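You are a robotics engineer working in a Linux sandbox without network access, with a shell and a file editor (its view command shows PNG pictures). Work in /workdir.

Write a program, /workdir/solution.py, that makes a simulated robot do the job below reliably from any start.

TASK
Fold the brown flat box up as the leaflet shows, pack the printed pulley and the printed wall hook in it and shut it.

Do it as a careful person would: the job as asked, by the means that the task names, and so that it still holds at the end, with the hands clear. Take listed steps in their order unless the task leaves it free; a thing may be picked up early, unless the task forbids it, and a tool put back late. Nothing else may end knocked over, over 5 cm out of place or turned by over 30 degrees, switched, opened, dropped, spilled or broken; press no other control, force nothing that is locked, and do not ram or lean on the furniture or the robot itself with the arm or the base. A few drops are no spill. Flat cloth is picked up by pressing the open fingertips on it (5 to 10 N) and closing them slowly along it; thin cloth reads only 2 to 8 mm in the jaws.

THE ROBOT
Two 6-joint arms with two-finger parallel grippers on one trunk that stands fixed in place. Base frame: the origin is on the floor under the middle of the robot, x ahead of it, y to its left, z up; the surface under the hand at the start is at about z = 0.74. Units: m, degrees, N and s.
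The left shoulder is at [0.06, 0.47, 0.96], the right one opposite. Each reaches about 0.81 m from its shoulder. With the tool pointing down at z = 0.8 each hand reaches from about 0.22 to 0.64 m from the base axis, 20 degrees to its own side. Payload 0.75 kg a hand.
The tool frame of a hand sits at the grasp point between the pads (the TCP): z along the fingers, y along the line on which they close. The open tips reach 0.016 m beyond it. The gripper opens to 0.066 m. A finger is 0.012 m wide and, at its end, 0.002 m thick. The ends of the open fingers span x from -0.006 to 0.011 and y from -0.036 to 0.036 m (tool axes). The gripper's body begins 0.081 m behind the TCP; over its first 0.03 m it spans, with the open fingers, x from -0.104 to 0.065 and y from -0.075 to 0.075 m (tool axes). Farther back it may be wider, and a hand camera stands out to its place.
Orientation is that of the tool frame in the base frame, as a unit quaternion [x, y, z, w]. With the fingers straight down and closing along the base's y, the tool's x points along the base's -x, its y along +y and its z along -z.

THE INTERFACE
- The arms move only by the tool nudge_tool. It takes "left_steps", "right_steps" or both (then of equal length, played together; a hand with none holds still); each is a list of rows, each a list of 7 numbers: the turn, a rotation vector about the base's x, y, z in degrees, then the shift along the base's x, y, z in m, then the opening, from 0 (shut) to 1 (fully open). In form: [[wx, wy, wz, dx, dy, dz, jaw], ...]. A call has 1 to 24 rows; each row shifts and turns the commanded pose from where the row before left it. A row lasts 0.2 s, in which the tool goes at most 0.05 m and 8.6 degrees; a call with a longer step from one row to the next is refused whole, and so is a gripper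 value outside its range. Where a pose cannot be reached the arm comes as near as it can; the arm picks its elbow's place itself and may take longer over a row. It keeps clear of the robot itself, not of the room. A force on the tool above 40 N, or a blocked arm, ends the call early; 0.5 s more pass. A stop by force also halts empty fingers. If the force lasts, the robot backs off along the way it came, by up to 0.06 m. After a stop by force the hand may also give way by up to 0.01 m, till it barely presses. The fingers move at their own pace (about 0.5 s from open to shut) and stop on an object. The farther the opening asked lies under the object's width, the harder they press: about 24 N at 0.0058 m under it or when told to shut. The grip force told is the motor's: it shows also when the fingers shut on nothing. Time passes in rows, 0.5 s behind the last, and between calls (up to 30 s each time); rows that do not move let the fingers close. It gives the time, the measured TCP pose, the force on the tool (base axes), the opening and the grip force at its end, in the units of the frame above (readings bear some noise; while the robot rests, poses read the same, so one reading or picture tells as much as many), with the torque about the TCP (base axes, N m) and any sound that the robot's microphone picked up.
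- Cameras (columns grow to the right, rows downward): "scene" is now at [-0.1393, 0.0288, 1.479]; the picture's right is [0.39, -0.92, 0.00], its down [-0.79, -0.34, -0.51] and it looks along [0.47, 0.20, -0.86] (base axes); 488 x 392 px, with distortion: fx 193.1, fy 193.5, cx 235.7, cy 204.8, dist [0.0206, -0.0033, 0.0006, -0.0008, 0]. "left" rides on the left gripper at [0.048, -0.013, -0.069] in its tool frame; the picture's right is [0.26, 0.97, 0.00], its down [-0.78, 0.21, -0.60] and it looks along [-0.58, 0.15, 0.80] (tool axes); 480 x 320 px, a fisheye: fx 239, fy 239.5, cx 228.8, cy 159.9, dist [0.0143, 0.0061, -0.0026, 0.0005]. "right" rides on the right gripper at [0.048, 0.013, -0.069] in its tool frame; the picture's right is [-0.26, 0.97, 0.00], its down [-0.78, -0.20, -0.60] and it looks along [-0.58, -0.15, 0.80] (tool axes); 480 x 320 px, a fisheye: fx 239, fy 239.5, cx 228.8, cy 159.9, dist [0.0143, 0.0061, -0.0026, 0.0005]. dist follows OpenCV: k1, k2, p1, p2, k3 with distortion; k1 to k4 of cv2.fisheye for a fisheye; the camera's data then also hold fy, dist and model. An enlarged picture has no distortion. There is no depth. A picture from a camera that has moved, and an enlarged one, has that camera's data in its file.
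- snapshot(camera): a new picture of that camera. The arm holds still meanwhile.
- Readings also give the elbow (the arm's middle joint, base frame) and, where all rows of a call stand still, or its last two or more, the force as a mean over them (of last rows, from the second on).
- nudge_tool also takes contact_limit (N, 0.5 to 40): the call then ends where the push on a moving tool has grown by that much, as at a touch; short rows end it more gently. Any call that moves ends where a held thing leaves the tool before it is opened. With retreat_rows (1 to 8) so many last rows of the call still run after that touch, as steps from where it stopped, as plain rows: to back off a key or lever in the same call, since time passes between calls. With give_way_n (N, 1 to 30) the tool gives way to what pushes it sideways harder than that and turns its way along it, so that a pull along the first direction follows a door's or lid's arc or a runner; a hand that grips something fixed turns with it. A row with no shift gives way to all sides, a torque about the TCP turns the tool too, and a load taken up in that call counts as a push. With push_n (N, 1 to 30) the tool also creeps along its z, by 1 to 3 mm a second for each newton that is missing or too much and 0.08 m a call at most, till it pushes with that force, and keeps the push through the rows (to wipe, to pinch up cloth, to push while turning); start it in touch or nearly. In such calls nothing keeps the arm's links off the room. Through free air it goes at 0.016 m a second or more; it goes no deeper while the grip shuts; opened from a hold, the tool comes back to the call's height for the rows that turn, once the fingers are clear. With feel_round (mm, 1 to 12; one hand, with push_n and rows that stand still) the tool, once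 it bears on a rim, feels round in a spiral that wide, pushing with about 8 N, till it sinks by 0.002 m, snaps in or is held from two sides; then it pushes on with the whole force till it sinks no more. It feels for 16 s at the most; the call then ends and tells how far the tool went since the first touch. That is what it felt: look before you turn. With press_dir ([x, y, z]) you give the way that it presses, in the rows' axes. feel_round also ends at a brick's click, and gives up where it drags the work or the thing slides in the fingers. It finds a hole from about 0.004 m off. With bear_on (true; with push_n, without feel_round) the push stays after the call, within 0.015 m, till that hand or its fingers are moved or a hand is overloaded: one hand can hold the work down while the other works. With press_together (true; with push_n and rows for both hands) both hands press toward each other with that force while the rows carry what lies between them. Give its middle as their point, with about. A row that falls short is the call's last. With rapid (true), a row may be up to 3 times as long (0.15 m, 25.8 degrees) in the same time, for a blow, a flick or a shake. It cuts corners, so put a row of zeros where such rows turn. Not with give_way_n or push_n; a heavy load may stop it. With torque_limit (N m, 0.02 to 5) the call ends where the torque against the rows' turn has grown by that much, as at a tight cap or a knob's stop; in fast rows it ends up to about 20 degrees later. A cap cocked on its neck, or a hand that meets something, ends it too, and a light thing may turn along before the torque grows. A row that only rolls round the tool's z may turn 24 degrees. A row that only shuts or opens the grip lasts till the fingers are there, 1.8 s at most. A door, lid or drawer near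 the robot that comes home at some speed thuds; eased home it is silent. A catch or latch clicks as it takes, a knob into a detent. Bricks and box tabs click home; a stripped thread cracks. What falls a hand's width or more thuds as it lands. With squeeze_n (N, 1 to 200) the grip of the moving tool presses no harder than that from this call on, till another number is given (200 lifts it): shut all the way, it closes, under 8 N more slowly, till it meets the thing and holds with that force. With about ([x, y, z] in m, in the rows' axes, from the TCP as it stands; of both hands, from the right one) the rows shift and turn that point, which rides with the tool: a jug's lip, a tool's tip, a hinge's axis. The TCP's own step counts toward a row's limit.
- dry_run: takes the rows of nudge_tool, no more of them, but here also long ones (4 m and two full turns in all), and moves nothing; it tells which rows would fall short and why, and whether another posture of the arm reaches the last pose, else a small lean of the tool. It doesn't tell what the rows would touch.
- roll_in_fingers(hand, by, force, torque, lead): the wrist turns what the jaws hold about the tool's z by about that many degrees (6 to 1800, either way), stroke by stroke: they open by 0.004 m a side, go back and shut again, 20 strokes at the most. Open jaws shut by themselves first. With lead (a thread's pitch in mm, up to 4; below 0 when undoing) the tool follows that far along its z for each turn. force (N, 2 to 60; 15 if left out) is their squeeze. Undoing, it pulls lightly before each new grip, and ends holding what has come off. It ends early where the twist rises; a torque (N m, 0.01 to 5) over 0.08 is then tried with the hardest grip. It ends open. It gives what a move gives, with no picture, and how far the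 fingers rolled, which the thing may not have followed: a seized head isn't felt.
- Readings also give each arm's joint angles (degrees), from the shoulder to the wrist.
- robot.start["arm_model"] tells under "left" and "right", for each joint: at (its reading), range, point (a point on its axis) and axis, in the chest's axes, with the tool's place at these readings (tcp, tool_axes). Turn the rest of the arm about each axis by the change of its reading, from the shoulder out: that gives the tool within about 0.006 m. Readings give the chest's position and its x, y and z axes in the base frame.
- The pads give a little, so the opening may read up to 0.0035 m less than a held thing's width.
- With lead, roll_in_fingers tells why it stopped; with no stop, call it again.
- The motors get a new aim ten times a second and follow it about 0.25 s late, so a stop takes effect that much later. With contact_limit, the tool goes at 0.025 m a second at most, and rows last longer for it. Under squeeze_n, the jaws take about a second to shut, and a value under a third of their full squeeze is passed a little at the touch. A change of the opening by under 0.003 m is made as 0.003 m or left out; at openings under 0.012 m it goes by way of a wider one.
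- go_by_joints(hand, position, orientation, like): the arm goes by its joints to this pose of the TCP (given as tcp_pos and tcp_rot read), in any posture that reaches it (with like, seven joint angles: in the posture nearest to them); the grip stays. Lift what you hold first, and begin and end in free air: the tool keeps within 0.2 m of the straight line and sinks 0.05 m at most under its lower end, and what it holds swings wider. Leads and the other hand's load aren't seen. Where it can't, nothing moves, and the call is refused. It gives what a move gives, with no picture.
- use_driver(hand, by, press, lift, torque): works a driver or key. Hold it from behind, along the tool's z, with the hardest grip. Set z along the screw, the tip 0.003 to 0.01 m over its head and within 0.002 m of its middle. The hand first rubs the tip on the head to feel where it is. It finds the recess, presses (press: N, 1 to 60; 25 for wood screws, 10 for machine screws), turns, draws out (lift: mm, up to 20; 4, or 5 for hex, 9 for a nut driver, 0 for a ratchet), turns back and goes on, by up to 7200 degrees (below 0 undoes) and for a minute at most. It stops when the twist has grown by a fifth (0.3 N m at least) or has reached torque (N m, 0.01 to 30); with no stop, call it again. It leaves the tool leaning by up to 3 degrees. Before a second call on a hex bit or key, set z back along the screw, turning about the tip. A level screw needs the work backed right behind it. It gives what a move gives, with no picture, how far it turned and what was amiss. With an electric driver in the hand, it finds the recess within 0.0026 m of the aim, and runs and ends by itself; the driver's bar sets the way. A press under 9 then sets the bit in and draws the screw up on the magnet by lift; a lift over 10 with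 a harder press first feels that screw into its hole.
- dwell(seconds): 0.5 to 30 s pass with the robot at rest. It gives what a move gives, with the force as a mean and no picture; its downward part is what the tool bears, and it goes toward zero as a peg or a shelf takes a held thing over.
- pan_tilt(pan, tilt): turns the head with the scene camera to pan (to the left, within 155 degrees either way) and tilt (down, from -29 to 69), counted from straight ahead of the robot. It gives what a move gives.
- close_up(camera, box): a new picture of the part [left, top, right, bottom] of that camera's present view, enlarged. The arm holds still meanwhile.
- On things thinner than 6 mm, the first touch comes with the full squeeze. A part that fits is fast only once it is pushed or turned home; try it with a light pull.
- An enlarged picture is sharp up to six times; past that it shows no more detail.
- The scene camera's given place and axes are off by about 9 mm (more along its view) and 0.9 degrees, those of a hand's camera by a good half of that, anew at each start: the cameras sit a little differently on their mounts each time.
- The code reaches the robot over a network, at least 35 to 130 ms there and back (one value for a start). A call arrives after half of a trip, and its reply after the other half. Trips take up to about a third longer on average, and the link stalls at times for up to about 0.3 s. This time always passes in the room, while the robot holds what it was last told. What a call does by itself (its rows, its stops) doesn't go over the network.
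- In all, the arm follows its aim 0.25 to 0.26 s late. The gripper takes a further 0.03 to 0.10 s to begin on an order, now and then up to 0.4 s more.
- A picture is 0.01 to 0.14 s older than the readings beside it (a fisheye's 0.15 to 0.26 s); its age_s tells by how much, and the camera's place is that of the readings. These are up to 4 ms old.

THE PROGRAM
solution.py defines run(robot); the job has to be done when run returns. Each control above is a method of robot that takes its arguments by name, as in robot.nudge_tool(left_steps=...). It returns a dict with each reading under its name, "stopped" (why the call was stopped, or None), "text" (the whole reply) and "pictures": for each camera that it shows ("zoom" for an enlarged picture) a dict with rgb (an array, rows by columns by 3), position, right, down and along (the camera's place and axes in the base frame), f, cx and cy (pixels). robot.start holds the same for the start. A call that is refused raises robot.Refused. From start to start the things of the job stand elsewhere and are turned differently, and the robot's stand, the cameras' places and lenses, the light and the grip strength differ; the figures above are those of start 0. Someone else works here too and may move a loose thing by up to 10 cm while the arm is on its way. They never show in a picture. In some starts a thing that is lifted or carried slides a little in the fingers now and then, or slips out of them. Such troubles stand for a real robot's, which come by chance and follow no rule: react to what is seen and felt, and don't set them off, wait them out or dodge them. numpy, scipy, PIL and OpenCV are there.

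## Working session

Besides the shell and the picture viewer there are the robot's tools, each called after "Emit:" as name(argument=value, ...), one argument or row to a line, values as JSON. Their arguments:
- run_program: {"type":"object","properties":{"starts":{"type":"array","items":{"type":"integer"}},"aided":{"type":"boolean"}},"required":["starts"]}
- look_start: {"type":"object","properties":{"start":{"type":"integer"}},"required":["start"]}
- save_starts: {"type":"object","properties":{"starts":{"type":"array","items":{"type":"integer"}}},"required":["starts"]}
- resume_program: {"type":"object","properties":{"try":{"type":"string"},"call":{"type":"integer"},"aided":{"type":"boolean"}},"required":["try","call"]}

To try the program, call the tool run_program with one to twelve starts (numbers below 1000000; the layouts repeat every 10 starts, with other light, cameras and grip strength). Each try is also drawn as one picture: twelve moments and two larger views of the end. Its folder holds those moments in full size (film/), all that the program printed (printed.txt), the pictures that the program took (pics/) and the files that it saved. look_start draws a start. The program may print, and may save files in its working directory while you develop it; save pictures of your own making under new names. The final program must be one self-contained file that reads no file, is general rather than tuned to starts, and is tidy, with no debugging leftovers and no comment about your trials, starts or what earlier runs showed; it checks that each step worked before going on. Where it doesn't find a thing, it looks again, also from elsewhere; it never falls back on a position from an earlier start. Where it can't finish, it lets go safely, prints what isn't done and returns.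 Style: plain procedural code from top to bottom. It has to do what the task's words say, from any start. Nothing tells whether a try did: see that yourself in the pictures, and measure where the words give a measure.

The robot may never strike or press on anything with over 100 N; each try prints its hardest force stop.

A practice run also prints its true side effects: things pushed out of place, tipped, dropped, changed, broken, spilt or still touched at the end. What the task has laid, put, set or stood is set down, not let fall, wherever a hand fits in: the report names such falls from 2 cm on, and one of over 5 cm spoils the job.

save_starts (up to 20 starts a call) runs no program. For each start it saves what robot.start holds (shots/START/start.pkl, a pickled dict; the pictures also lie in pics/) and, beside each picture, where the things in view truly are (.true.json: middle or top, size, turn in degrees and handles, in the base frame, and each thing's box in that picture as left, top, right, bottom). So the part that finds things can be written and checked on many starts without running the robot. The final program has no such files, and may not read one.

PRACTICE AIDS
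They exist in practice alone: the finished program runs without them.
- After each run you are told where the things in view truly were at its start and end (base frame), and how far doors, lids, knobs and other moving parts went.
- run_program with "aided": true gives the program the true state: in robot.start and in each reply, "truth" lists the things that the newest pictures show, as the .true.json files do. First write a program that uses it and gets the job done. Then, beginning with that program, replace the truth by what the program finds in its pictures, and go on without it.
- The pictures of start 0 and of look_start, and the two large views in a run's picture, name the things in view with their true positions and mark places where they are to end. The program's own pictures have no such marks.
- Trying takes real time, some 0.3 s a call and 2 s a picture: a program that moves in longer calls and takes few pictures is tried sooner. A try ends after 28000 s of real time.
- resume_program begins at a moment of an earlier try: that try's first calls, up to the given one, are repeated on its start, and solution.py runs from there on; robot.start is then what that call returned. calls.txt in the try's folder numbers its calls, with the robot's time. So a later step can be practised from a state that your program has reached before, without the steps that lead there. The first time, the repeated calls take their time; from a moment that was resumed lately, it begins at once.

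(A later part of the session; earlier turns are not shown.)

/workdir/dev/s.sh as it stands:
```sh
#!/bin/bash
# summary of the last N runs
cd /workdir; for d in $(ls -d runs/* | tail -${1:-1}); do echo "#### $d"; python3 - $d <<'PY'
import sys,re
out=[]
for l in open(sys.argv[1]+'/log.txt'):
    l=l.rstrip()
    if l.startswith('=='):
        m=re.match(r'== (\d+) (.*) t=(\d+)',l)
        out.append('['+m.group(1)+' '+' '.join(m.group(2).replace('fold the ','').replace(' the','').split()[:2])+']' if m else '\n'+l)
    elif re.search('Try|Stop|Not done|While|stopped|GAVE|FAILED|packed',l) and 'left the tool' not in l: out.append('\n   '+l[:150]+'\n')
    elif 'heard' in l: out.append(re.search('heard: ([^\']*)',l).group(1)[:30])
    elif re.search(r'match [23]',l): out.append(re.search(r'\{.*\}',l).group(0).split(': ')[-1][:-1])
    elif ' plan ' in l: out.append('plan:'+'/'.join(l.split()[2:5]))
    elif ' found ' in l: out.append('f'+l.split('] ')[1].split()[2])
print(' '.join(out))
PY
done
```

Emit:
run_program(
  starts=[20,22,28,29,11,13],
  aided=true,
)

```text
start 20: the program ran to its end; ended at 1016 s after 522 calls; force stops 1, the hardest at 40 N; side effects: none; picture: runs/095_start20/film.png
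truly, at the start (base frame, m): brown flat box middle [0.435, 0.032, 0.741], turned 151.0 degrees; printed pulley middle [0.636, 0.155, 0.749], turned 121.0 degrees; brown flat box inside top [0.434, 0.03, 0.743], turned 151.0 degrees; printed wall hook middle [0.626, -0.047, 0.749], turned -62.0 degrees; brown flat box right front ear middle [0.393, 0.173, 0.741], turned to -0.0 degrees (shut 90.0, open 0.0); brown flat box right side middle [0.343, 0.084, 0.741], turned to -0.0 degrees (shut 90.0, open 0.0); brown flat box front wall middle [0.484, 0.12, 0.741], turned to -0.0 degrees (shut 90.0, open 0.0); brown flat box wall top middle [0.498, 0.144, 0.741], turned to -0.0 degrees (shut 90.0, open 0.0); brown flat box inner wall middle [0.511, 0.167, 0.741], turned to 0.0 degrees (shut 90.0, open 0.0); pin cap middle [0.375, 0.345, 0.746], turned 90.0 degrees; brown flat box right back ear middle [0.294, -0.004, 0.741], turned to 0.0 degrees (shut 90.0, open 0.0); gear crank middle [0.445, 0.372, 0.754], turned -90.0 degrees; folded teal t-shirt middle [0.392, -0.515, 0.771], turned -89.0 degrees; brown flat box left front ear middle [0.577, 0.069, 0.741], turned to -0.0 degrees (shut 90.0, open 0.0); pin cap middle [0.375, 0.4, 0.746], turned 90.0 degrees; brown flat box back wall middle [0.386, -0.056, 0.741], turned to -0.0 degrees (shut 90.0, open 0.0)
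truly, at the end (base frame, m): brown flat box middle [0.421, 0.062, 0.741], turned -175.0 degrees; printed pulley middle [0.387, 0.051, 0.752], turned 141.0 degrees; printed wall hook middle [0.444, 0.054, 0.752], turned 94.0 degrees; brown flat box wall top middle [0.414, 0.135, 0.79], turned to 88.5 degrees (shut 90.0, open 0.0); brown flat box front wall middle [0.414, 0.138, 0.766], turned to 89.4 degrees (shut 90.0, open 0.0); brown flat box inner wall middle [0.414, 0.131, 0.766], turned to 90.8 degrees (shut 90.0, open 0.0); brown flat box lid flap middle [0.415, 0.127, 0.767], turned to 85.9 degrees (shut 90.0, open 0.0); brown flat box lid middle [0.421, 0.055, 0.788], turned to 93.7 degrees (shut 90.0, open 0.0); brown flat box right lid wing middle [0.346, 0.05, 0.77], turned to 93.4 degrees (shut 90.0, open 0.0); brown flat box right side middle [0.339, 0.054, 0.766], turned to 89.4 degrees (shut 90.0, open 0.0); folded teal t-shirt middle [0.392, -0.515, 0.771], turned -89.0 degrees; pin cap middle [0.375, 0.345, 0.746], turned 90.0 degrees; brown flat box left side middle [0.502, 0.069, 0.766], turned to 89.4 degrees (shut 90.0, open 0.0); folded teal t-shirt middle [0.395, -0.511, 0.75], turned -91.0 degrees; gear crank middle [0.445, 0.372, 0.754], turned -90.0 degrees; brown flat box back wall middle [0.428, -0.015, 0.766], turned to 87.4 degrees (shut 90.0, open 0.0)
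truly, parts that move: brown flat box right front ear turns from 90 (shut) to 0 (open) degrees: -0 at the start, -8.5 to 124.3 on the way, 89.6 at the end; brown flat box right side turns from 90 (shut) to 0 (open) degrees: -0 at the start, -0 to 130.4 on the way, 89.4 at the end; brown flat box front wall turns from 90 (shut) to 0 (open) degrees: -0 at the start, -0.2 to 95.6 on the way, 89.4 at the end; brown flat box wall top turns from 90 (shut) to 0 (open) degrees: -0 at the start, -0.2 to 97.2 on the way, 88.5 at the end; brown flat box inner wall turns from 90 (shut) to 0 (open) degrees: 0 at the start, 0 to 104.7 on the way, 90.8 at the end; brown flat box right back ear turns from 90 (shut) to 0 (open) degrees: 0 at the start, -0.8 to 148.1 on the way, 89.5 at the end; brown flat box left front ear turns from 90 (shut) to 0 (open) degrees: -0 at the start, -0.2 to 128.5 on the way, 89.6 at the end; brown flat box back wall turns from 90 (shut) to 0 (open) degrees: -0 at the start, -2.5 to 90.6 on the way, 87.4 at the end

start 22: the program ran to its end; ended at 967 s after 496 calls; force stops 0; side effects: none; picture: runs/095_start22/film.png
truly, at the start (base frame, m): brown flat box middle [0.472, -0.099, 0.741], turned -171.0 degrees; printed pulley middle [0.596, 0.175, 0.749], turned 124.0 degrees; brown flat box inside top [0.472, -0.101, 0.743], turned -171.0 degrees; printed wall hook middle [0.665, -0.156, 0.749], turned -58.0 degrees; brown flat box right back ear middle [0.384, -0.215, 0.741], turned to 0.0 degrees (shut 90.0, open 0.0); brown flat box right lid wing middle [0.409, -0.311, 0.741], turned to 0.0 degrees (shut 90.0, open 0.0); brown flat box back wall middle [0.488, -0.199, 0.741], turned to -0.0 degrees (shut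 90.0, open 0.0); brown flat box lid middle [0.503, -0.293, 0.741], turned to 0.0 degrees (shut 90.0, open 0.0); brown flat box right side middle [0.368, -0.116, 0.741], turned to -0.0 degrees (shut 90.0, open 0.0); brown flat box inner wall middle [0.448, 0.054, 0.741], turned to 0.0 degrees (shut 90.0, open 0.0); brown flat box right front ear middle [0.352, -0.014, 0.741], turned to -0.0 degrees (shut 90.0, open 0.0); brown flat box wall top middle [0.452, 0.028, 0.741], turned to 0.0 degrees (shut 90.0, open 0.0); brown flat box lid flap middle [0.517, -0.383, 0.741], turned to 0.0 degrees (shut 90.0, open 0.0); brown flat box front wall middle [0.457, 0.0, 0.741], turned to -0.0 degrees (shut 90.0, open 0.0); brown flat box left back ear middle [0.592, -0.182, 0.741], turned to 0.0 degrees (shut 90.0, open 0.0); brown flat box left lid wing middle [0.597, -0.281, 0.741], turned to 0.0 degrees (shut 90.0, open 0.0)
truly, at the end (base frame, m): brown flat box middle [0.41, 0.053, 0.741], turned -177.0 degrees; printed pulley middle [0.382, 0.046, 0.752], turned 155.0 degrees; brown flat box wall top middle [0.406, 0.126, 0.789], turned to 91.4 degrees (shut 90.0, open 0.0); brown flat box front wall middle [0.406, 0.13, 0.766], turned to 89.4 degrees (shut 90.0, open 0.0); brown flat box inner wall middle [0.406, 0.122, 0.766], turned to 87.8 degrees (shut 90.0, open 0.0); brown flat box lid flap middle [0.407, 0.118, 0.766], turned to 85.5 degrees (shut 90.0, open 0.0); brown flat box lid middle [0.411, 0.046, 0.787], turned to 94.1 degrees (shut 90.0, open 0.0); brown flat box right lid wing middle [0.335, 0.044, 0.769], turned to 93.9 degrees (shut 90.0, open 0.0); brown flat box right side middle [0.329, 0.048, 0.766], turned to 89.5 degrees (shut 90.0, open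 0.0); folded teal t-shirt middle [0.392, -0.515, 0.771], turned -89.0 degrees; brown flat box left side middle [0.492, 0.058, 0.766], turned to 89.5 degrees (shut 90.0, open 0.0); folded teal t-shirt middle [0.395, -0.511, 0.75], turned -91.0 degrees; gear crank middle [0.445, 0.372, 0.754], turned -90.0 degrees; brown flat box back wall middle [0.415, -0.025, 0.766], turned to 87.5 degrees (shut 90.0, open 0.0); three-armed bridge middle [0.588, 0.365, 0.746], turned -90.0 degrees; sun gear middle [0.385, 0.535, 0.769], turned -83.0 degrees
truly, parts that move: brown flat box right back ear turns from 90 (shut) to 0 (open) degrees: 0 at the start, -1 to 151.6 on the way, 89.5 at the end; brown flat box right lid wing turns from 90 (shut) to 0 (open) degrees: 0 at the start, 0 to 159.2 on the way, 93.9 at the end; brown flat box back wall turns from 90 (shut) to 0 (open) degrees: -0 at the start, -1.1 to 90.6 on the way, 87.5 at the end; brown flat box lid turns from 90 (shut) to 0 (open) degrees: 0 at the start, -9.3 to 94.1 on the way, 94.1 at the end; brown flat box right side turns from 90 (shut) to 0 (open) degrees: -0 at the start, -0 to 134 on the way, 89.5 at the end; brown flat box inner wall turns from 90 (shut) to 0 (open) degrees: 0 at the start, 0 to 107.3 on the way, 87.8 at the end; brown flat box right front ear turns from 90 (shut) to 0 (open) degrees: -0 at the start, -0.3 to 117.7 on the way, 89.6 at the end; brown flat box wall top turns from 90 (shut) to 0 (open) degrees: 0 at the start, -0.1 to 97.3 on the way, 91.4 at the end

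start 28: the program ran to its end; ended at 933 s after 482 calls; force stops 0; side effects: none; picture: runs/095_start28/film.png
truly, at the start (base frame, m): brown flat box middle [0.479, 0.078, 0.741], turned 162.0 degrees; printed pulley middle [0.655, 0.1, 0.749], turned 90.0 degrees; brown flat box inside top [0.479, 0.076, 0.743], turned 162.0 degrees; printed wall hook middle [0.652, -0.205, 0.749], turned -60.0 degrees; folded teal t-shirt middle [0.392, -0.515, 0.771], turned -89.0 degrees; brown flat box right side middle [0.379, 0.11, 0.741], turned to -0.0 degrees (shut 90.0, open 0.0); folded teal t-shirt middle [0.395, -0.51, 0.75], turned -91.0 degrees; brown flat box right front ear middle [0.411, 0.208, 0.741], turned to -0.0 degrees (shut 90.0, open 0.0); brown flat box right back ear middle [0.348, 0.015, 0.741], turned to 0.0 degrees (shut 90.0, open 0.0); brown flat box front wall middle [0.511, 0.173, 0.741], turned to -0.0 degrees (shut 90.0, open 0.0); brown flat box wall top middle [0.519, 0.199, 0.741], turned to -0.0 degrees (shut 90.0, open 0.0); brown flat box back wall middle [0.448, -0.018, 0.741], turned to -0.0 degrees (shut 90.0, open 0.0); pin cap middle [0.375, 0.345, 0.746], turned 90.0 degrees; brown flat box inner wall middle [0.528, 0.225, 0.741], turned to 0.0 degrees (shut 90.0, open 0.0); brown flat box right lid wing middle [0.327, -0.082, 0.741], turned to 0.0 degrees (shut 90.0, open 0.0); gear crank middle [0.445, 0.372, 0.754], turned -90.0 degrees
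truly, at the end (base frame, m): brown flat box middle [0.422, 0.035, 0.741], turned -177.0 degrees; printed pulley middle [0.393, 0.031, 0.752], turned 119.0 degrees; brown flat box inside top [0.422, 0.033, 0.743], turned -177.0 degrees; brown flat box wall top middle [0.418, 0.108, 0.789], turned to 90.9 degrees (shut 90.0, open 0.0); brown flat box front wall middle [0.418, 0.111, 0.766], turned to 89.4 degrees (shut 90.0, open 0.0); brown flat box inner wall middle [0.419, 0.104, 0.766], turned to 88.3 degrees (shut 90.0, open 0.0); brown flat box lid flap middle [0.419, 0.1, 0.763], turned to 84.6 degrees (shut 90.0, open 0.0); brown flat box lid middle [0.422, 0.028, 0.786], turned to 95.1 degrees (shut 90.0, open 0.0); folded teal t-shirt middle [0.392, -0.515, 0.771], turned -89.0 degrees; brown flat box right side middle [0.34, 0.031, 0.766], turned to 89.7 degrees (shut 90.0, open 0.0); brown flat box right lid wing middle [0.346, 0.026, 0.768], turned to 92.0 degrees (shut 90.0, open 0.0); folded teal t-shirt middle [0.395, -0.51, 0.75], turned -91.0 degrees; gear crank middle [0.445, 0.372, 0.754], turned -90.0 degrees; brown flat box left side middle [0.503, 0.038, 0.766], turned to 89.7 degrees (shut 90.0, open 0.0); brown flat box back wall middle [0.425, -0.043, 0.766], turned to 87.5 degrees (shut 90.0, open 0.0); three-armed bridge middle [0.587, 0.365, 0.746], turned -90.0 degrees
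truly, parts that move: brown flat box right side turns from 90 (shut) to 0 (open) degrees: -0 at the start, -0 to 133.9 on the way, 89.7 at the end; brown flat box right front ear turns from 90 (shut) to 0 (open) degrees: -0 at the start, -4 to 125.9 on the way, 89.6 at the end; brown flat box right back ear turns from 90 (shut) to 0 (open) degrees: 0 at the start, -1.1 to 148.9 on the way, 90 at the end; brown flat box front wall turns from 90 (shut) to 0 (open) degrees: -0 at the start, -0.2 to 94.8 on the way, 89.4 at the end; brown flat box wall top turns from 90 (shut) to 0 (open) degrees: -0 at the start, -0.1 to 97.9 on the way, 90.9 at the end; brown flat box back wall turns from 90 (shut) to 0 (open) degrees: -0 at the start, -1.2 to 90.6 on the way, 87.5 at the end; brown flat box inner wall turns from 90 (shut) to 0 (open) degrees: 0 at the start, 0 to 106.8 on the way, 88.3 at the end; brown flat box right lid wing turns from 90 (shut) to 0 (open) degrees: 0 at the start, 0 to 155.3 on the way, 92 at the end

start 29: the program ran to its end; ended at 986 s after 505 calls; force stops 1, the hardest at 40 N; side effects: none; picture: runs/095_start29/film.png
truly, at the start (base frame, m): brown flat box middle [0.421, -0.054, 0.741], turned -165.0 degrees; printed pulley middle [0.597, 0.15, 0.749], turned 81.0 degrees; brown flat box inside top [0.422, -0.055, 0.743], turned -165.0 degrees; printed wall hook middle [0.649, -0.184, 0.749], turned -116.0 degrees; planet gear middle [0.41, 0.772, 0.752], turned 112.0 degrees; planet gear middle [0.385, 0.695, 0.752], turned 101.0 degrees; ring gear middle [0.56, 0.715, 0.748], turned -90.0 degrees; sun gear middle [0.385, 0.535, 0.769], turned -83.0 degrees; gear set base middle [0.535, 0.54, 0.763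], turned -90.0 degrees; folded teal t-shirt middle [0.392, -0.515, 0.771], turned -89.0 degrees; folded teal t-shirt middle [0.395, -0.511, 0.75], turned -91.0 degrees; pin cap middle [0.375, 0.455, 0.746], turned 90.0 degrees; pin cap middle [0.375, 0.4, 0.746], turned 90.0 degrees
truly, at the end (base frame, m): brown flat box middle [0.409, 0.046, 0.741], turned -178.0 degrees; printed pulley middle [0.38, 0.042, 0.752], turned 107.0 degrees; printed wall hook middle [0.45, 0.035, 0.752], turned -88.0 degrees; brown flat box wall top middle [0.406, 0.119, 0.79], turned to 90.4 degrees (shut 90.0, open 0.0); brown flat box front wall middle [0.406, 0.122, 0.766], turned to 89.4 degrees (shut 90.0, open 0.0); brown flat box inner wall middle [0.406, 0.115, 0.766], turned to 88.8 degrees (shut 90.0, open 0.0); brown flat box lid flap middle [0.407, 0.111, 0.763], turned to 84.6 degrees (shut 90.0, open 0.0); brown flat box lid middle [0.41, 0.039, 0.786], turned to 95.1 degrees (shut 90.0, open 0.0); brown flat box right lid wing middle [0.334, 0.038, 0.768], turned to 94.3 degrees (shut 90.0, open 0.0); brown flat box right side middle [0.328, 0.042, 0.766], turned to 89.7 degrees (shut 90.0, open 0.0); folded teal t-shirt middle [0.392, -0.515, 0.771], turned -89.0 degrees; folded teal t-shirt middle [0.395, -0.511, 0.75], turned -91.0 degrees; brown flat box left side middle [0.491, 0.049, 0.766], turned to 89.7 degrees (shut 90.0, open 0.0); gear crank middle [0.445, 0.372, 0.754], turned -90.0 degrees; brown flat box back wall middle [0.413, -0.032, 0.766], turned to 87.6 degrees (shut 90.0, open 0.0); three-armed bridge middle [0.588, 0.365, 0.746], turned -90.0 degrees
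truly, parts that move: brown flat box lid flap turns from 90 (shut) to 0 (open) degrees: 0 at the start, -24.9 to 97.2 on the way, 84.6 at the end; brown flat box right lid wing turns from 90 (shut) to 0 (open) degrees: 0 at the start, 0 to 159.1 on the way, 94.3 at the end; brown flat box lid turns from 90 (shut) to 0 (open) degrees: 0 at the start, -9.6 to 95.1 on the way, 95.1 at the end; brown flat box inner wall turns from 90 (shut) to 0 (open) degrees: 0 at the start, 0 to 107.2 on the way, 88.8 at the end; brown flat box wall top turns from 90 (shut) to 0 (open) degrees: -0 at the start, -0.2 to 98 on the way, 90.4 at the end; brown flat box front wall turns from 90 (shut) to 0 (open) degrees: -0 at the start, -0.2 to 95.6 on the way, 89.4 at the end; brown flat box right front ear turns from 90 (shut) to 0 (open) degrees: -0 at the start, -1 to 124.4 on the way, 89.6 at the end; brown flat box left front ear turns from 90 (shut) to 0 (open) degrees: -0 at the start, -2.5 to 129.1 on the way, 89.6 at the end

start 11: the program ran to its end; ended at 974 s after 506 calls; force stops 1, the hardest at 40 N; side effects: none; picture: runs/095_start11/film.png
truly, at the start (base frame, m): brown flat box middle [0.481, 0.074, 0.741], turned 165.0 degrees; printed pulley middle [0.655, 0.1, 0.749], turned 90.0 degrees; brown flat box inside top [0.481, 0.073, 0.743], turned 165.0 degrees; printed wall hook middle [0.61, -0.205, 0.749], turned -101.0 degrees; folded teal t-shirt middle [0.392, -0.515, 0.771], turned -89.0 degrees; folded teal t-shirt middle [0.395, -0.51, 0.75], turned -91.0 degrees; brown flat box right side middle [0.379, 0.102, 0.741], turned to -0.0 degrees (shut 90.0, open 0.0); brown flat box right front ear middle [0.407, 0.201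, 0.741], turned to -0.0 degrees (shut 90.0, open 0.0); brown flat box right back ear middle [0.353, 0.006, 0.741], turned to 0.0 degrees (shut 90.0, open 0.0); brown flat box front wall middle [0.508, 0.171, 0.741], turned to -0.0 degrees (shut 90.0, open 0.0); pin cap middle [0.375, 0.345, 0.746], turned 90.0 degrees; brown flat box wall top middle [0.515, 0.198, 0.741], turned to -0.0 degrees (shut 90.0, open 0.0); brown flat box back wall middle [0.454, -0.023, 0.741], turned to -0.0 degrees (shut 90.0, open 0.0); brown flat box inner wall middle [0.523, 0.224, 0.741], turned to 0.0 degrees (shut 90.0, open 0.0); brown flat box right lid wing middle [0.336, -0.092, 0.741], turned to 0.0 degrees (shut 90.0, open 0.0); gear crank middle [0.445, 0.372, 0.754], turned -90.0 degrees
truly, at the end (base frame, m): brown flat box middle [0.407, 0.062, 0.741], turned -176.0 degrees; printed pulley middle [0.374, 0.05, 0.752], turned 109.0 degrees; brown flat box wall top middle [0.402, 0.135, 0.789], turned to 91.1 degrees (shut 90.0, open 0.0); brown flat box front wall middle [0.401, 0.138, 0.766], turned to 89.4 degrees (shut 90.0, open 0.0); brown flat box inner wall middle [0.402, 0.131, 0.766], turned to 88.6 degrees (shut 90.0, open 0.0); brown flat box lid flap middle [0.402, 0.127, 0.767], turned to 85.3 degrees (shut 90.0, open 0.0); brown flat box lid middle [0.408, 0.055, 0.788], turned to 93.9 degrees (shut 90.0, open 0.0); brown flat box right lid wing middle [0.332, 0.052, 0.769], turned to 93.3 degrees (shut 90.0, open 0.0); brown flat box right side middle [0.326, 0.056, 0.766], turned to 89.5 degrees (shut 90.0, open 0.0); folded teal t-shirt middle [0.392, -0.515, 0.771], turned -89.0 degrees; brown flat box left side middle [0.489, 0.068, 0.766], turned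 to 89.5 degrees (shut 90.0, open 0.0); pin cap middle [0.375, 0.345, 0.746], turned 90.0 degrees; folded teal t-shirt middle [0.395, -0.51, 0.75], turned -91.0 degrees; gear crank middle [0.445, 0.372, 0.754], turned -90.0 degrees; brown flat box back wall middle [0.413, -0.016, 0.766], turned to 87.5 degrees (shut 90.0, open 0.0); pin cap middle [0.375, 0.4, 0.746], turned 90.0 degrees
truly, parts that move: brown flat box right side turns from 90 (shut) to 0 (open) degrees: -0 at the start, -0 to 135.1 on the way, 89.5 at the end; brown flat box right front ear turns from 90 (shut) to 0 (open) degrees: -0 at the start, -1.6 to 127.8 on the way, 89.6 at the end; brown flat box right back ear turns from 90 (shut) to 0 (open) degrees: 0 at the start, -1.6 to 151.5 on the way, 89.5 at the end; brown flat box front wall turns from 90 (shut) to 0 (open) degrees: -0 at the start, -0.2 to 96.2 on the way, 89.4 at the end; brown flat box wall top turns from 90 (shut) to 0 (open) degrees: -0 at the start, -0.3 to 97.4 on the way, 91.1 at the end; brown flat box back wall turns from 90 (shut) to 0 (open) degrees: -0 at the start, -1.2 to 90.6 on the way, 87.5 at the end; brown flat box inner wall turns from 90 (shut) to 0 (open) degrees: 0 at the start, 0 to 107.2 on the way, 88.6 at the end; brown flat box right lid wing turns from 90 (shut) to 0 (open) degrees: 0 at the start, 0 to 158 on the way, 93.3 at the end

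start 13: the program ran to its end; ended at 880 s after 445 calls; force stops 0; side effects: none; picture: runs/095_start13/film.png
truly, at the start (base frame, m): brown flat box middle [0.462, -0.088, 0.741], turned 173.0 degrees; printed pulley middle [0.556, 0.155, 0.749], turned 78.0 degrees; brown flat box inside top [0.462, -0.089, 0.743], turned 173.0 degrees; printed wall hook middle [0.621, -0.204, 0.749], turned -94.0 degrees; planet gear middle [0.385, 0.695, 0.752], turned 101.0 degrees; planet gear middle [0.41, 0.772, 0.752], turned 112.0 degrees; brown flat box right lid wing middle [0.342, -0.273, 0.741], turned to 0.0 degrees (shut 90.0, open 0.0); brown flat box lid middle [0.437, -0.282, 0.741], turned to 0.0 degrees (shut 90.0, open 0.0); brown flat box back wall middle [0.449, -0.188, 0.741], turned to -0.0 degrees (shut 90.0, open 0.0); brown flat box right back ear middle [0.345, -0.174, 0.741], turned to 0.0 degrees (shut 90.0, open 0.0); sun gear middle [0.385, 0.535, 0.769], turned -83.0 degrees; brown flat box lid flap middle [0.426, -0.373, 0.741], turned to 0.0 degrees (shut 90.0, open 0.0); brown flat box left lid wing middle [0.532, -0.297, 0.741], turned to 0.0 degrees (shut 90.0, open 0.0); brown flat box right side middle [0.357, -0.074, 0.741], turned to -0.0 degrees (shut 90.0, open 0.0); brown flat box left back ear middle [0.554, -0.2, 0.741], turned to 0.0 degrees (shut 90.0, open 0.0); ring gear middle [0.56, 0.715, 0.748], turned -90.0 degrees
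truly, at the end (base frame, m): brown flat box middle [0.413, 0.031, 0.741], turned -176.0 degrees; printed pulley middle [0.382, 0.026, 0.752], turned 111.0 degrees; printed wall hook middle [0.455, 0.024, 0.752], turned -87.0 degrees; brown flat box wall top middle [0.408, 0.104, 0.79], turned to 89.4 degrees (shut 90.0, open 0.0); brown flat box front wall middle [0.408, 0.108, 0.766], turned to 89.4 degrees (shut 90.0, open 0.0); brown flat box inner wall middle [0.408, 0.1, 0.766], turned to 89.8 degrees (shut 90.0, open 0.0); brown flat box lid flap middle [0.409, 0.096, 0.763], turned to 84.6 degrees (shut 90.0, open 0.0); brown flat box lid middle [0.413, 0.024, 0.786], turned to 95.1 degrees (shut 90.0, open 0.0); folded teal t-shirt middle [0.392, -0.515, 0.771], turned -89.0 degrees; brown flat box right side middle [0.331, 0.026, 0.766], turned to 89.7 degrees (shut 90.0, open 0.0); brown flat box right lid wing middle [0.337, 0.021, 0.768], turned to 92.0 degrees (shut 90.0, open 0.0); folded teal t-shirt middle [0.395, -0.511, 0.75], turned -91.0 degrees; brown flat box left side middle [0.494, 0.036, 0.766], turned to 89.7 degrees (shut 90.0, open 0.0); gear crank middle [0.445, 0.372, 0.754], turned -90.0 degrees; brown flat box back wall middle [0.418, -0.047, 0.766], turned to 87.5 degrees (shut 90.0, open 0.0); three-armed bridge middle [0.588, 0.365, 0.746], turned -90.0 degrees
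truly, parts that move: brown flat box right lid wing turns from 90 (shut) to 0 (open) degrees: 0 at the start, -0.1 to 155.6 on the way, 92 at the end; brown flat box lid turns from 90 (shut) to 0 (open) degrees: 0 at the start, -11.5 to 95.1 on the way, 95.1 at the end; brown flat box back wall turns from 90 (shut) to 0 (open) degrees: -0 at the start, -1.1 to 90.6 on the way, 87.5 at the end; brown flat box right back ear turns from 90 (shut) to 0 (open) degrees: 0 at the start, -0.6 to 145.2 on the way, 90.6 at the end; brown flat box lid flap turns from 90 (shut) to 0 (open) degrees: 0 at the start, -23.6 to 103.2 on the way, 84.6 at the end; brown flat box left lid wing turns from 90 (shut) to 0 (open) degrees: 0 at the start, 0 to 156.1 on the way, 92.5 at the end; brown flat box right side turns from 90 (shut) to 0 (open) degrees: -0 at the start, -0 to 134.5 on the way, 89.7 at the end; brown flat box left back ear turns from 90 (shut) to 0 (open) degrees: 0 at the start, -3.4 to 150.7 on the way, 90.6 at the end
```

```bash
cd /workdir; dev/s.sh 6 | cut -c1-420
```

```text
#### runs/095_start11
[40 near side] 
      ! 99 ['stopped in row 4 (right hand): the force on the tool passed its limit at 40 N (the readings are from after the stop); the commanded pose is 
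 
   Trying to fold the near side up: a move ended early: stopped in row 4 (right hand): the force on the tool passed its limit at 40 N (the readings are f
 134 [134 far side] 81 [179 back ears] [202 front ears] [240 front wall] 54 [271 lock front] click, click 94 94 [317 back wall] 0 [341 far wing] 96 [362 near wing] 140 [385 flap in] 58 [397 pack pulley] f0.95 plan:left/40/0 f0.95 plan:left/25/0 f0.95 plan:left/5/0 f0.88 [447 pack wall] f0.90 plan:right/10/0 f0.88 [466 shut lid] 
   The box is folded, packed and shut.
 
== end 506 t=974 box [-12 35 1] 1/0 sN=90 sF=90 fN=90 fF=90 bN=90 bF=90 F=89 T=91 I=89 B=88 L=94 wN=93 wF=92 P=85
#### runs/095_start13
[40 near side] 147 [96 far side] 80 [141 back ears] [164 front ears] [202 front wall] 54 [233 lock front] click, click 92 90 [283 back wall] 0 [307 far wing] 96 [329 near wing] 140 [350 flap in] 56 [362 pack pulley] f0.96 plan:left/10/0 f0.94 [386 pack wall] f0.92 plan:right/10/0 f0.90 [405 shut lid] 
   The box is folded, packed and shut.
 
== end 445 t=880 box [-6 2 1] 0/0 sN=90 sF=90 fN=90 fF=90 bN=91 bF=91 F=89 T=89 I=90 B=88 L=95 wN=92 wF=92 P=85
#### runs/095_start20
[40 near side] 93 [100 far side] 81 [167 back ears] [190 front ears] [228 front wall] 
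      ! 235 ['stopped in row 2 (left hand): the force on the tool passed its limit at 40 N (the readings are from after the stop); the commanded pose is 
 
   Trying to fold the front wall up: a move ended early: stopped in row 2 (left hand): the force on the tool passed its limit at 40 N (the readings are f
 54 [271 lock front] click, click 96 96 [319 back wall] 0 [343 far wing] 92 [367 near wing] 126 [388 flap in] 54 [400 pack pulley] f0.95 plan:left/30/0 f0.96 plan:left/5/0 f0.90 [437 pack wall] f0.92 plan:right/30/0 f0.91 plan:right/20/180 f0.89 plan:right/0/180 f0.90 [482 shut lid] 
   The box is folded, packed and shut.
 
== end 522 t=1016 box [2 34 1] 2/0 sN=89 sF=89 fN=90 fF=90 bN=90 bF=90 F=89 T=88 I=91 B=87 L=94 wN=93 wF=92 P=86
#### runs/095_start22
[40 near side] 83 [100 far side] 81 [156 back ears] [179 front ears] [217 front wall] 54 [248 lock front] click, click 94 94 [295 back wall] 0 [319 far wing] 94 [342 near wing] 128 [363 flap in] 54 [375 pack pulley] f0.94 plan:left/10/0 f0.93 [399 pack wall] f0.90 plan:right/30/180 f0.92 plan:right/10/180 f0.91 plan:right/25/180 f0.89 plan:right/5/180 f0.86 [456 shut lid] 
   The box is folded, packed and shut.
 
== end 496 t=967 box [-8 25 1] -0/0 sN=90 sF=90 fN=90 fF=90 bN=90 bF=90 F=89 T=91 I=88 B=88 L=94 wN=94 wF=93 P=86
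#### runs/095_start28
[40 near side] 71 [100 far side] 83 [156 back ears] [179 front ears] [217 front wall] 54 [248 lock front] click, click 94 94 [294 back wall] 0 [318 far wing] 96 [339 near wing] 132 [361 flap in] 56 [373 pack pulley] f0.96 plan:left/30/0 f0.97 plan:left/0/0 f0.96 [410 pack wall] f0.91 plan:right/20/180 f0.91 plan:right/0/180 f0.88 [442 shut lid] 
   The box is folded, packed and shut.
 
== end 482 t=933 box [1 7 1] -0/0 sN=90 sF=90 fN=90 fF=90 bN=90 bF=90 F=89 T=91 I=88 B=88 L=95 wN=92 wF=94 P=85
#### runs/095_start29
[40 near side] 
      ! 77 ['stopped in row 3 (right hand): the force on the tool passed its limit at 40 N (the readings are from after the stop); the commanded pose is 
 
   Trying to fold the near side up: a move ended early: stopped in row 3 (right hand): the force on the tool passed its limit at 40 N (the readings are f
 127 [123 far side] 82 [194 back ears] [217 front ears] [255 front wall] 54 [286 lock front] click, click 92 94 [329 back wall] 0 [353 far wing] 98 [376 near wing] 126 [397 flap in] 58 [409 pack pulley] f0.93 plan:left/10/0 f0.91 [433 pack wall] f0.89 plan:right/30/0 f0.90 plan:right/10/0 f0.87 [465 shut lid] 
   The box is folded, packed and shut.
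 
== end 505 t=986 box [-9 18 1] -1/0 sN=90 sF=90 fN=90 fF=90 bN=92 bF=92 F=89 T=90 I=89 B=88 L=95 wN=94 wF=94 P=85
```

```bash
cd /workdir && wc -l src/*.py && cat src/a_kin.py src/b_move.py
```

```text
   99 src/a_kin.py
  162 src/b_move.py
   84 src/c_model.py
  302 src/d_see.py
  189 src/d_see2.py
  340 src/e_fold.py
  180 src/f_lid.py
  148 src/g_pack.py
   70 src/h_run.py
 1574 total
import contextlib
import itertools
import re

import cv2
import numpy as np
from scipy.optimize import least_squares
from scipy.spatial.transform import Rotation

HANDS = ('left', 'right')
TABLE = 0.74
UP = np.array([0.0, 0.0, 1.0])

# What the program knows at the moment: readings, commands, calibration, the box's pose and folds.
S = {}


class Failed(Exception):
    """A step that could not be done."""


# ---------------------------------------------------------------- geometry and arm kinematics

SHOULDER = {'left': np.array([0.06, 0.47, 0.96]), 'right': np.array([0.06, -0.47, 0.96])}
TOOL_LENGTH = 0.1997
TOOL_IN_WRIST = np.array([[0.0, 0, 1], [0, 1, 0], [-1, 0, 0]])
JOINT_LOW = np.array([-170, -100, 17, -170, 8, -171])
JOINT_HIGH = np.array([170, 68.5, 170, 170, 122, 171])


def unit(v):
    v = np.asarray(v, float)
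    return v / np.linalg.norm(v)


def turn(degrees):
    return Rotation.from_rotvec(np.asarray(degrees, float), degrees=True).as_matrix()


def turn_of(R):
    return Rotation.from_matrix(R).as_rotvec(degrees=True)


def rx(a):
    c, s = np.cos(np.radians(a)), np.sin(np.radians(a))
    return np.array([[1, 0, 0], [0, c, -s], [0, s, c]])


def ry(a):
    c, s = np.cos(np.radians(a)), np.sin(np.radians(a))
    return np.array([[c, 0, s], [0, 1, 0], [-s, 0, c]])


def rz(a):
    c, s = np.cos(np.radians(a)), np.sin(np.radians(a))
    return np.array([[c, -s, 0], [s, c, 0], [0, 0, 1]])


def heading(v):
    return np.degrees(np.arctan2(v[1], v[0]))


def tool(azimuth, tilt, roll=0.0):
    """Tool axes: fingers tilted from straight down toward the azimuth, rolled about themselves."""
    return rz(azimuth) @ ry(-tilt) @ np.diag([-1.0, 1, -1]) @ rz(roll)


def forward(hand, q):
    base = rz(q[0])
    forearm = base @ ry(q[1] + q[2] - 90)
    wrist = SHOULDER[hand] + base @ ry(q[1]) @ [0.06, 0, 0.3] + 0.3 * forearm[:, 0]
    R = forearm @ rx(q[3]) @ ry(q[4]) @ rx(q[5]) @ TOOL_IN_WRIST
    return wrist + TOOL_LENGTH * R[:, 2], R


def inverse(hand, p, R):
    w = p - TOOL_LENGTH * R[:, 2] - SHOULDER[hand]
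    upper, offset = np.hypot(0.3, 0.06), np.degrees(np.arctan2(0.06, 0.3))
    bend = np.arccos(np.clip((w @ w - upper ** 2 - 0.09) / (0.6 * upper), -1, 1))
    lean = np.arctan2(np.hypot(w[0], w[1]), w[2]) - np.arctan2(0.3 * np.sin(bend), upper + 0.3 * np.cos(bend))
    q = [heading(w), np.degrees(lean) - offset, np.degrees(bend) + offset]
    M = (rz(q[0]) @ ry(q[1] + q[2] - 90)).T @ R @ TOOL_IN_WRIST.T
    wrist = [np.arctan2(M[1, 0], -M[2, 0]), np.arccos(np.clip(M[0, 0], -1, 1)), np.arctan2(M[0, 1], M[0, 2])]
    return np.array([*q, *np.degrees(wrist)])


def leverage(hand, q, point=np.zeros(3)):
    """How a point of the tool moves with each joint (m per radian), one row for each joint."""
    def place(q):
        p, R = forward(hand, q)
        return p + R @ point

    return np.array([place(q + step) - place(q) for step in 0.001 * np.eye(6)]) / np.radians(0.001)


def joint_margin(q):
    return min((q - JOINT_LOW).min(), (JOINT_HIGH - q).min())


# ---------------------------------------------------------------- moving the arms

# Each joint sticks within a band around its command (degrees), sags under the arm's weight and yields to
# a load (degrees per N m). The commands lead by that much.
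BAND = np.array([0.13, 1.08, 0.39, 0.14, 0.18, 0.16])
SAG = np.array([0, 2.2, 1.2, 2.0, 0.4, 0])
YIELD = np.array([0.35, 0.41, 0.23, 1.4, 0.6, 1.4])
OPENING = 0.066
TIP = np.array([0.0025, 0.0, 0.015])
TIP_CORNER = np.array([0.0085, 0.033, 0.015])


def note(reply):
    if 'clock' in reply:
        S['reading'] = reply
    S['clicks'] += sum(heard.count('click') for heard in re.findall('heard: .*', reply['text']))
    return reply


def read_pose(hand):
    r = S['reading']
    return np.array(r[hand + '_tcp_pos']), Rotation.from_quat(r[hand + '_tcp_rot']).as_matrix()


def read_joints(hand):
    return inverse(hand, *read_pose(hand))


def true_pose(hand):
    return forward(hand, read_joints(hand) + S['zero'][hand])


def gap(hand):
    return S['reading'][hand + '_finger_gap']


def command_for(hand, q, way):
    return forward(hand, q + SAG * leverage(hand, q)[:, 2] + [0, -0.24, 0, 0, 0, 0] + BAND * way)


def hold_joints(hand, q):
    """Make these joint angles the place from which the next move is reckoned."""
    S['aim'][hand], S['goal'][hand] = q, (*forward(hand, q + S['zero'][hand]), np.zeros(3))


def learn_command(hand, gain):
    """After a move through free air, the readings tell where the command really stands."""
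    p, R = S['command'][hand]
    p1, R1 = command_for(hand, read_joints(hand), S['way'][hand])
    S['command'][hand] = (p + gain * (p1 - p), turn(gain * turn_of(R1 @ R.T)) @ R)


def joints_for(hand, p, R, point=np.zeros(3)):
    return inverse(hand, p - R @ point, R) - S['zero'][hand]


def joints_near(hand, p, R, point):
    """Joints that take a point of the tool to a place; where a joint is at its limit, the tool leans a little."""
    def errors(q):
        p1, R1 = forward(hand, q + S['zero'][hand])
        return np.r_[5000 * (p1 + R1 @ point - p), turn_of(R1 @ R.T)]

    q = joints_for(hand, p, R, point)
    if joint_margin(q) < 0:
        q = least_squares(errors, np.clip(q, JOINT_LOW + 0.1, JOINT_HIGH - 0.1), bounds=(JOINT_LOW, JOINT_HIGH)).x
        if np.linalg.norm(errors(q)) > 10:
            raise Failed('a place is out of the %s arm\'s reach' % hand)
    return q


def rows_to(targets):
    """The rows that take each hand's command to {hand: (joints, opening)}."""
    steps = {}
    for hand, (q, opening) in targets.items():
        S['way'][hand] = np.clip(S['way'][hand] + (q - S['aim'][hand]) / 0.1, -1, 1)
        p, R = command_for(hand, q, S['way'][hand])
        p0, R0 = S['command'][hand]
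        steps[hand] = np.r_[turn_of(R @ R0.T), p - p0]
        S['aim'][hand], S['command'][hand], S['opening'][hand] = q, (p, R), opening
    n = 1 + int(max(max(np.linalg.norm(s[:3]) / 8.55, np.linalg.norm(s[3:]) / 0.0499) for s in steps.values()))
    return [{hand: [float(v) for v in (*(step / n), np.clip(S['opening'][hand] / OPENING, 0, 1))] for hand, step in steps.items()}] * n


def play(tracks, rest=0, **options):
    """Run {hand: [(joints, opening), ...]}. A stop by force, or a place that an arm cannot get to, raises Failed."""
    length = max(len(track) for track in tracks.values()) + rest
    i, rows, before, breaks = 0, [], {}, 0
    while i < length or rows:
        while i < length and len(rows) < 24:
            before[i] = dict(S['aim']), dict(S['way'])
            rows += [(i, row) for row in rows_to({hand: track[min(i, len(track) - 1)] for hand, track in tracks.items()})]
            i += 1
        reply = note(S['robot'].nudge_tool(**{hand + '_steps': [row[hand] for _, row in rows[:24]] for hand in tracks}, **options))
        trouble = reply['stopped'] or ''.join(re.findall(r'\w+ hand out of reach.*', reply['text']))
        if not trouble:
            rows = rows[24:]
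            continue
        # A stop sets the commands to where the hands stand, less most of their sag.
        for hand in HANDS if reply['stopped'] else tracks:
            S['command'][hand], S['way'][hand], S['doubt'][hand] = read_pose(hand), np.zeros(6), 0.6
            learn_command(hand, 0.75)
        harmless, breaks = re.search(r'row (\d+).*(left the tool|from this posture)', trouble), breaks + 1
        if not harmless or breaks > 6:
            for hand in HANDS if reply['stopped'] else tracks:
                hold_joints(hand, read_joints(hand))
            raise Failed('a move ended early: ' + trouble)
        i, rows = rows[min(int(harmless.group(1)), len(rows)) - 1][0], []
        S['aim'], S['way'] = before[i]
        if reply['stopped']:
            tracks = {hand: tracks.get(hand, [(S['aim'][hand], S['opening'][hand])]) for hand in HANDS}


def swing(targets, opening=None, rest=2):
    """Move through free air by the joints: {hand: joints}."""
    tracks = {}
    for hand, q in targets.items():
        q0 = S['aim'][hand]
        (p0, R0), (p1, R1) = forward(hand, q0), forward(hand, q)
        n = 1 + int(max(np.linalg.norm(p1 - p0) / 0.035, np.linalg.norm(turn_of(R1 @ R0.T)) / 7.5, np.abs(q - q0).max() / 9))
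        tracks[hand] = [(q0 + (q - q0) * (i + 1) / n, S['opening'][hand] if opening is None else opening) for i in range(n)]
    play(tracks, rest=rest)
    for hand, q in targets.items():
        learn_command(hand, S['doubt'].pop(hand, 0.2))
        hold_joints(hand, q)


def way(p=None, R=None, opening=None, push=(0, 0, 0), speed=0.01):
    """A waypoint: the place of a point of the tool, the tool's axes, the opening and the force to push with."""
    return dict(p=p, R=R, opening=opening, push=np.asarray(push, float), speed=speed)


def line_track(hand, ways, point=TIP):
    """Straight lines of a point of the tool through the waypoints; what they leave out stays as it was."""
    p0, R0, push0 = S['goal'][hand]
    p0, opening0, track = p0 + R0 @ point, S['opening'][hand], []
    for w in ways:
        p, R, opening = (old if w[key] is None else w[key] for key, old in (('p', p0), ('R', R0), ('opening', opening0)))
        spun = turn_of(R @ R0.T)
        travel = np.linalg.norm(p - p0) + 0.002 * np.linalg.norm(w['push'] - push0)
        n = 1 + int(max(travel, 0.0015 * np.linalg.norm(spun), 0.5 * abs(opening - opening0)) / w['speed'])
        for t in np.arange(1, n + 1) / n:
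            q = joints_near(hand, p0 + t * (p - p0), turn(t * spun) @ R0, point)
            track.append((q + YIELD * (leverage(hand, q, point) @ (push0 + t * (w['push'] - push0))), opening0 + t * (opening - opening0)))
        p0, R0, opening0, push0 = p, R, opening, w['push']
    S['goal'][hand] = (p0 - R0 @ point, R0, push0)
    return track


def line(hand, ways, point=TIP, rest=0, **options):
    play({hand: line_track(hand, ways, point)}, rest, **options)


def tip_at(hand, point=TIP):
    p, R = true_pose(hand)
    return p + R @ point


def park_joints(hand):
    side = 1 if hand == 'left' else -1
    return inverse(hand, np.array([0.40, 0.40 * side, 1.02]), tool(0, 10))
```

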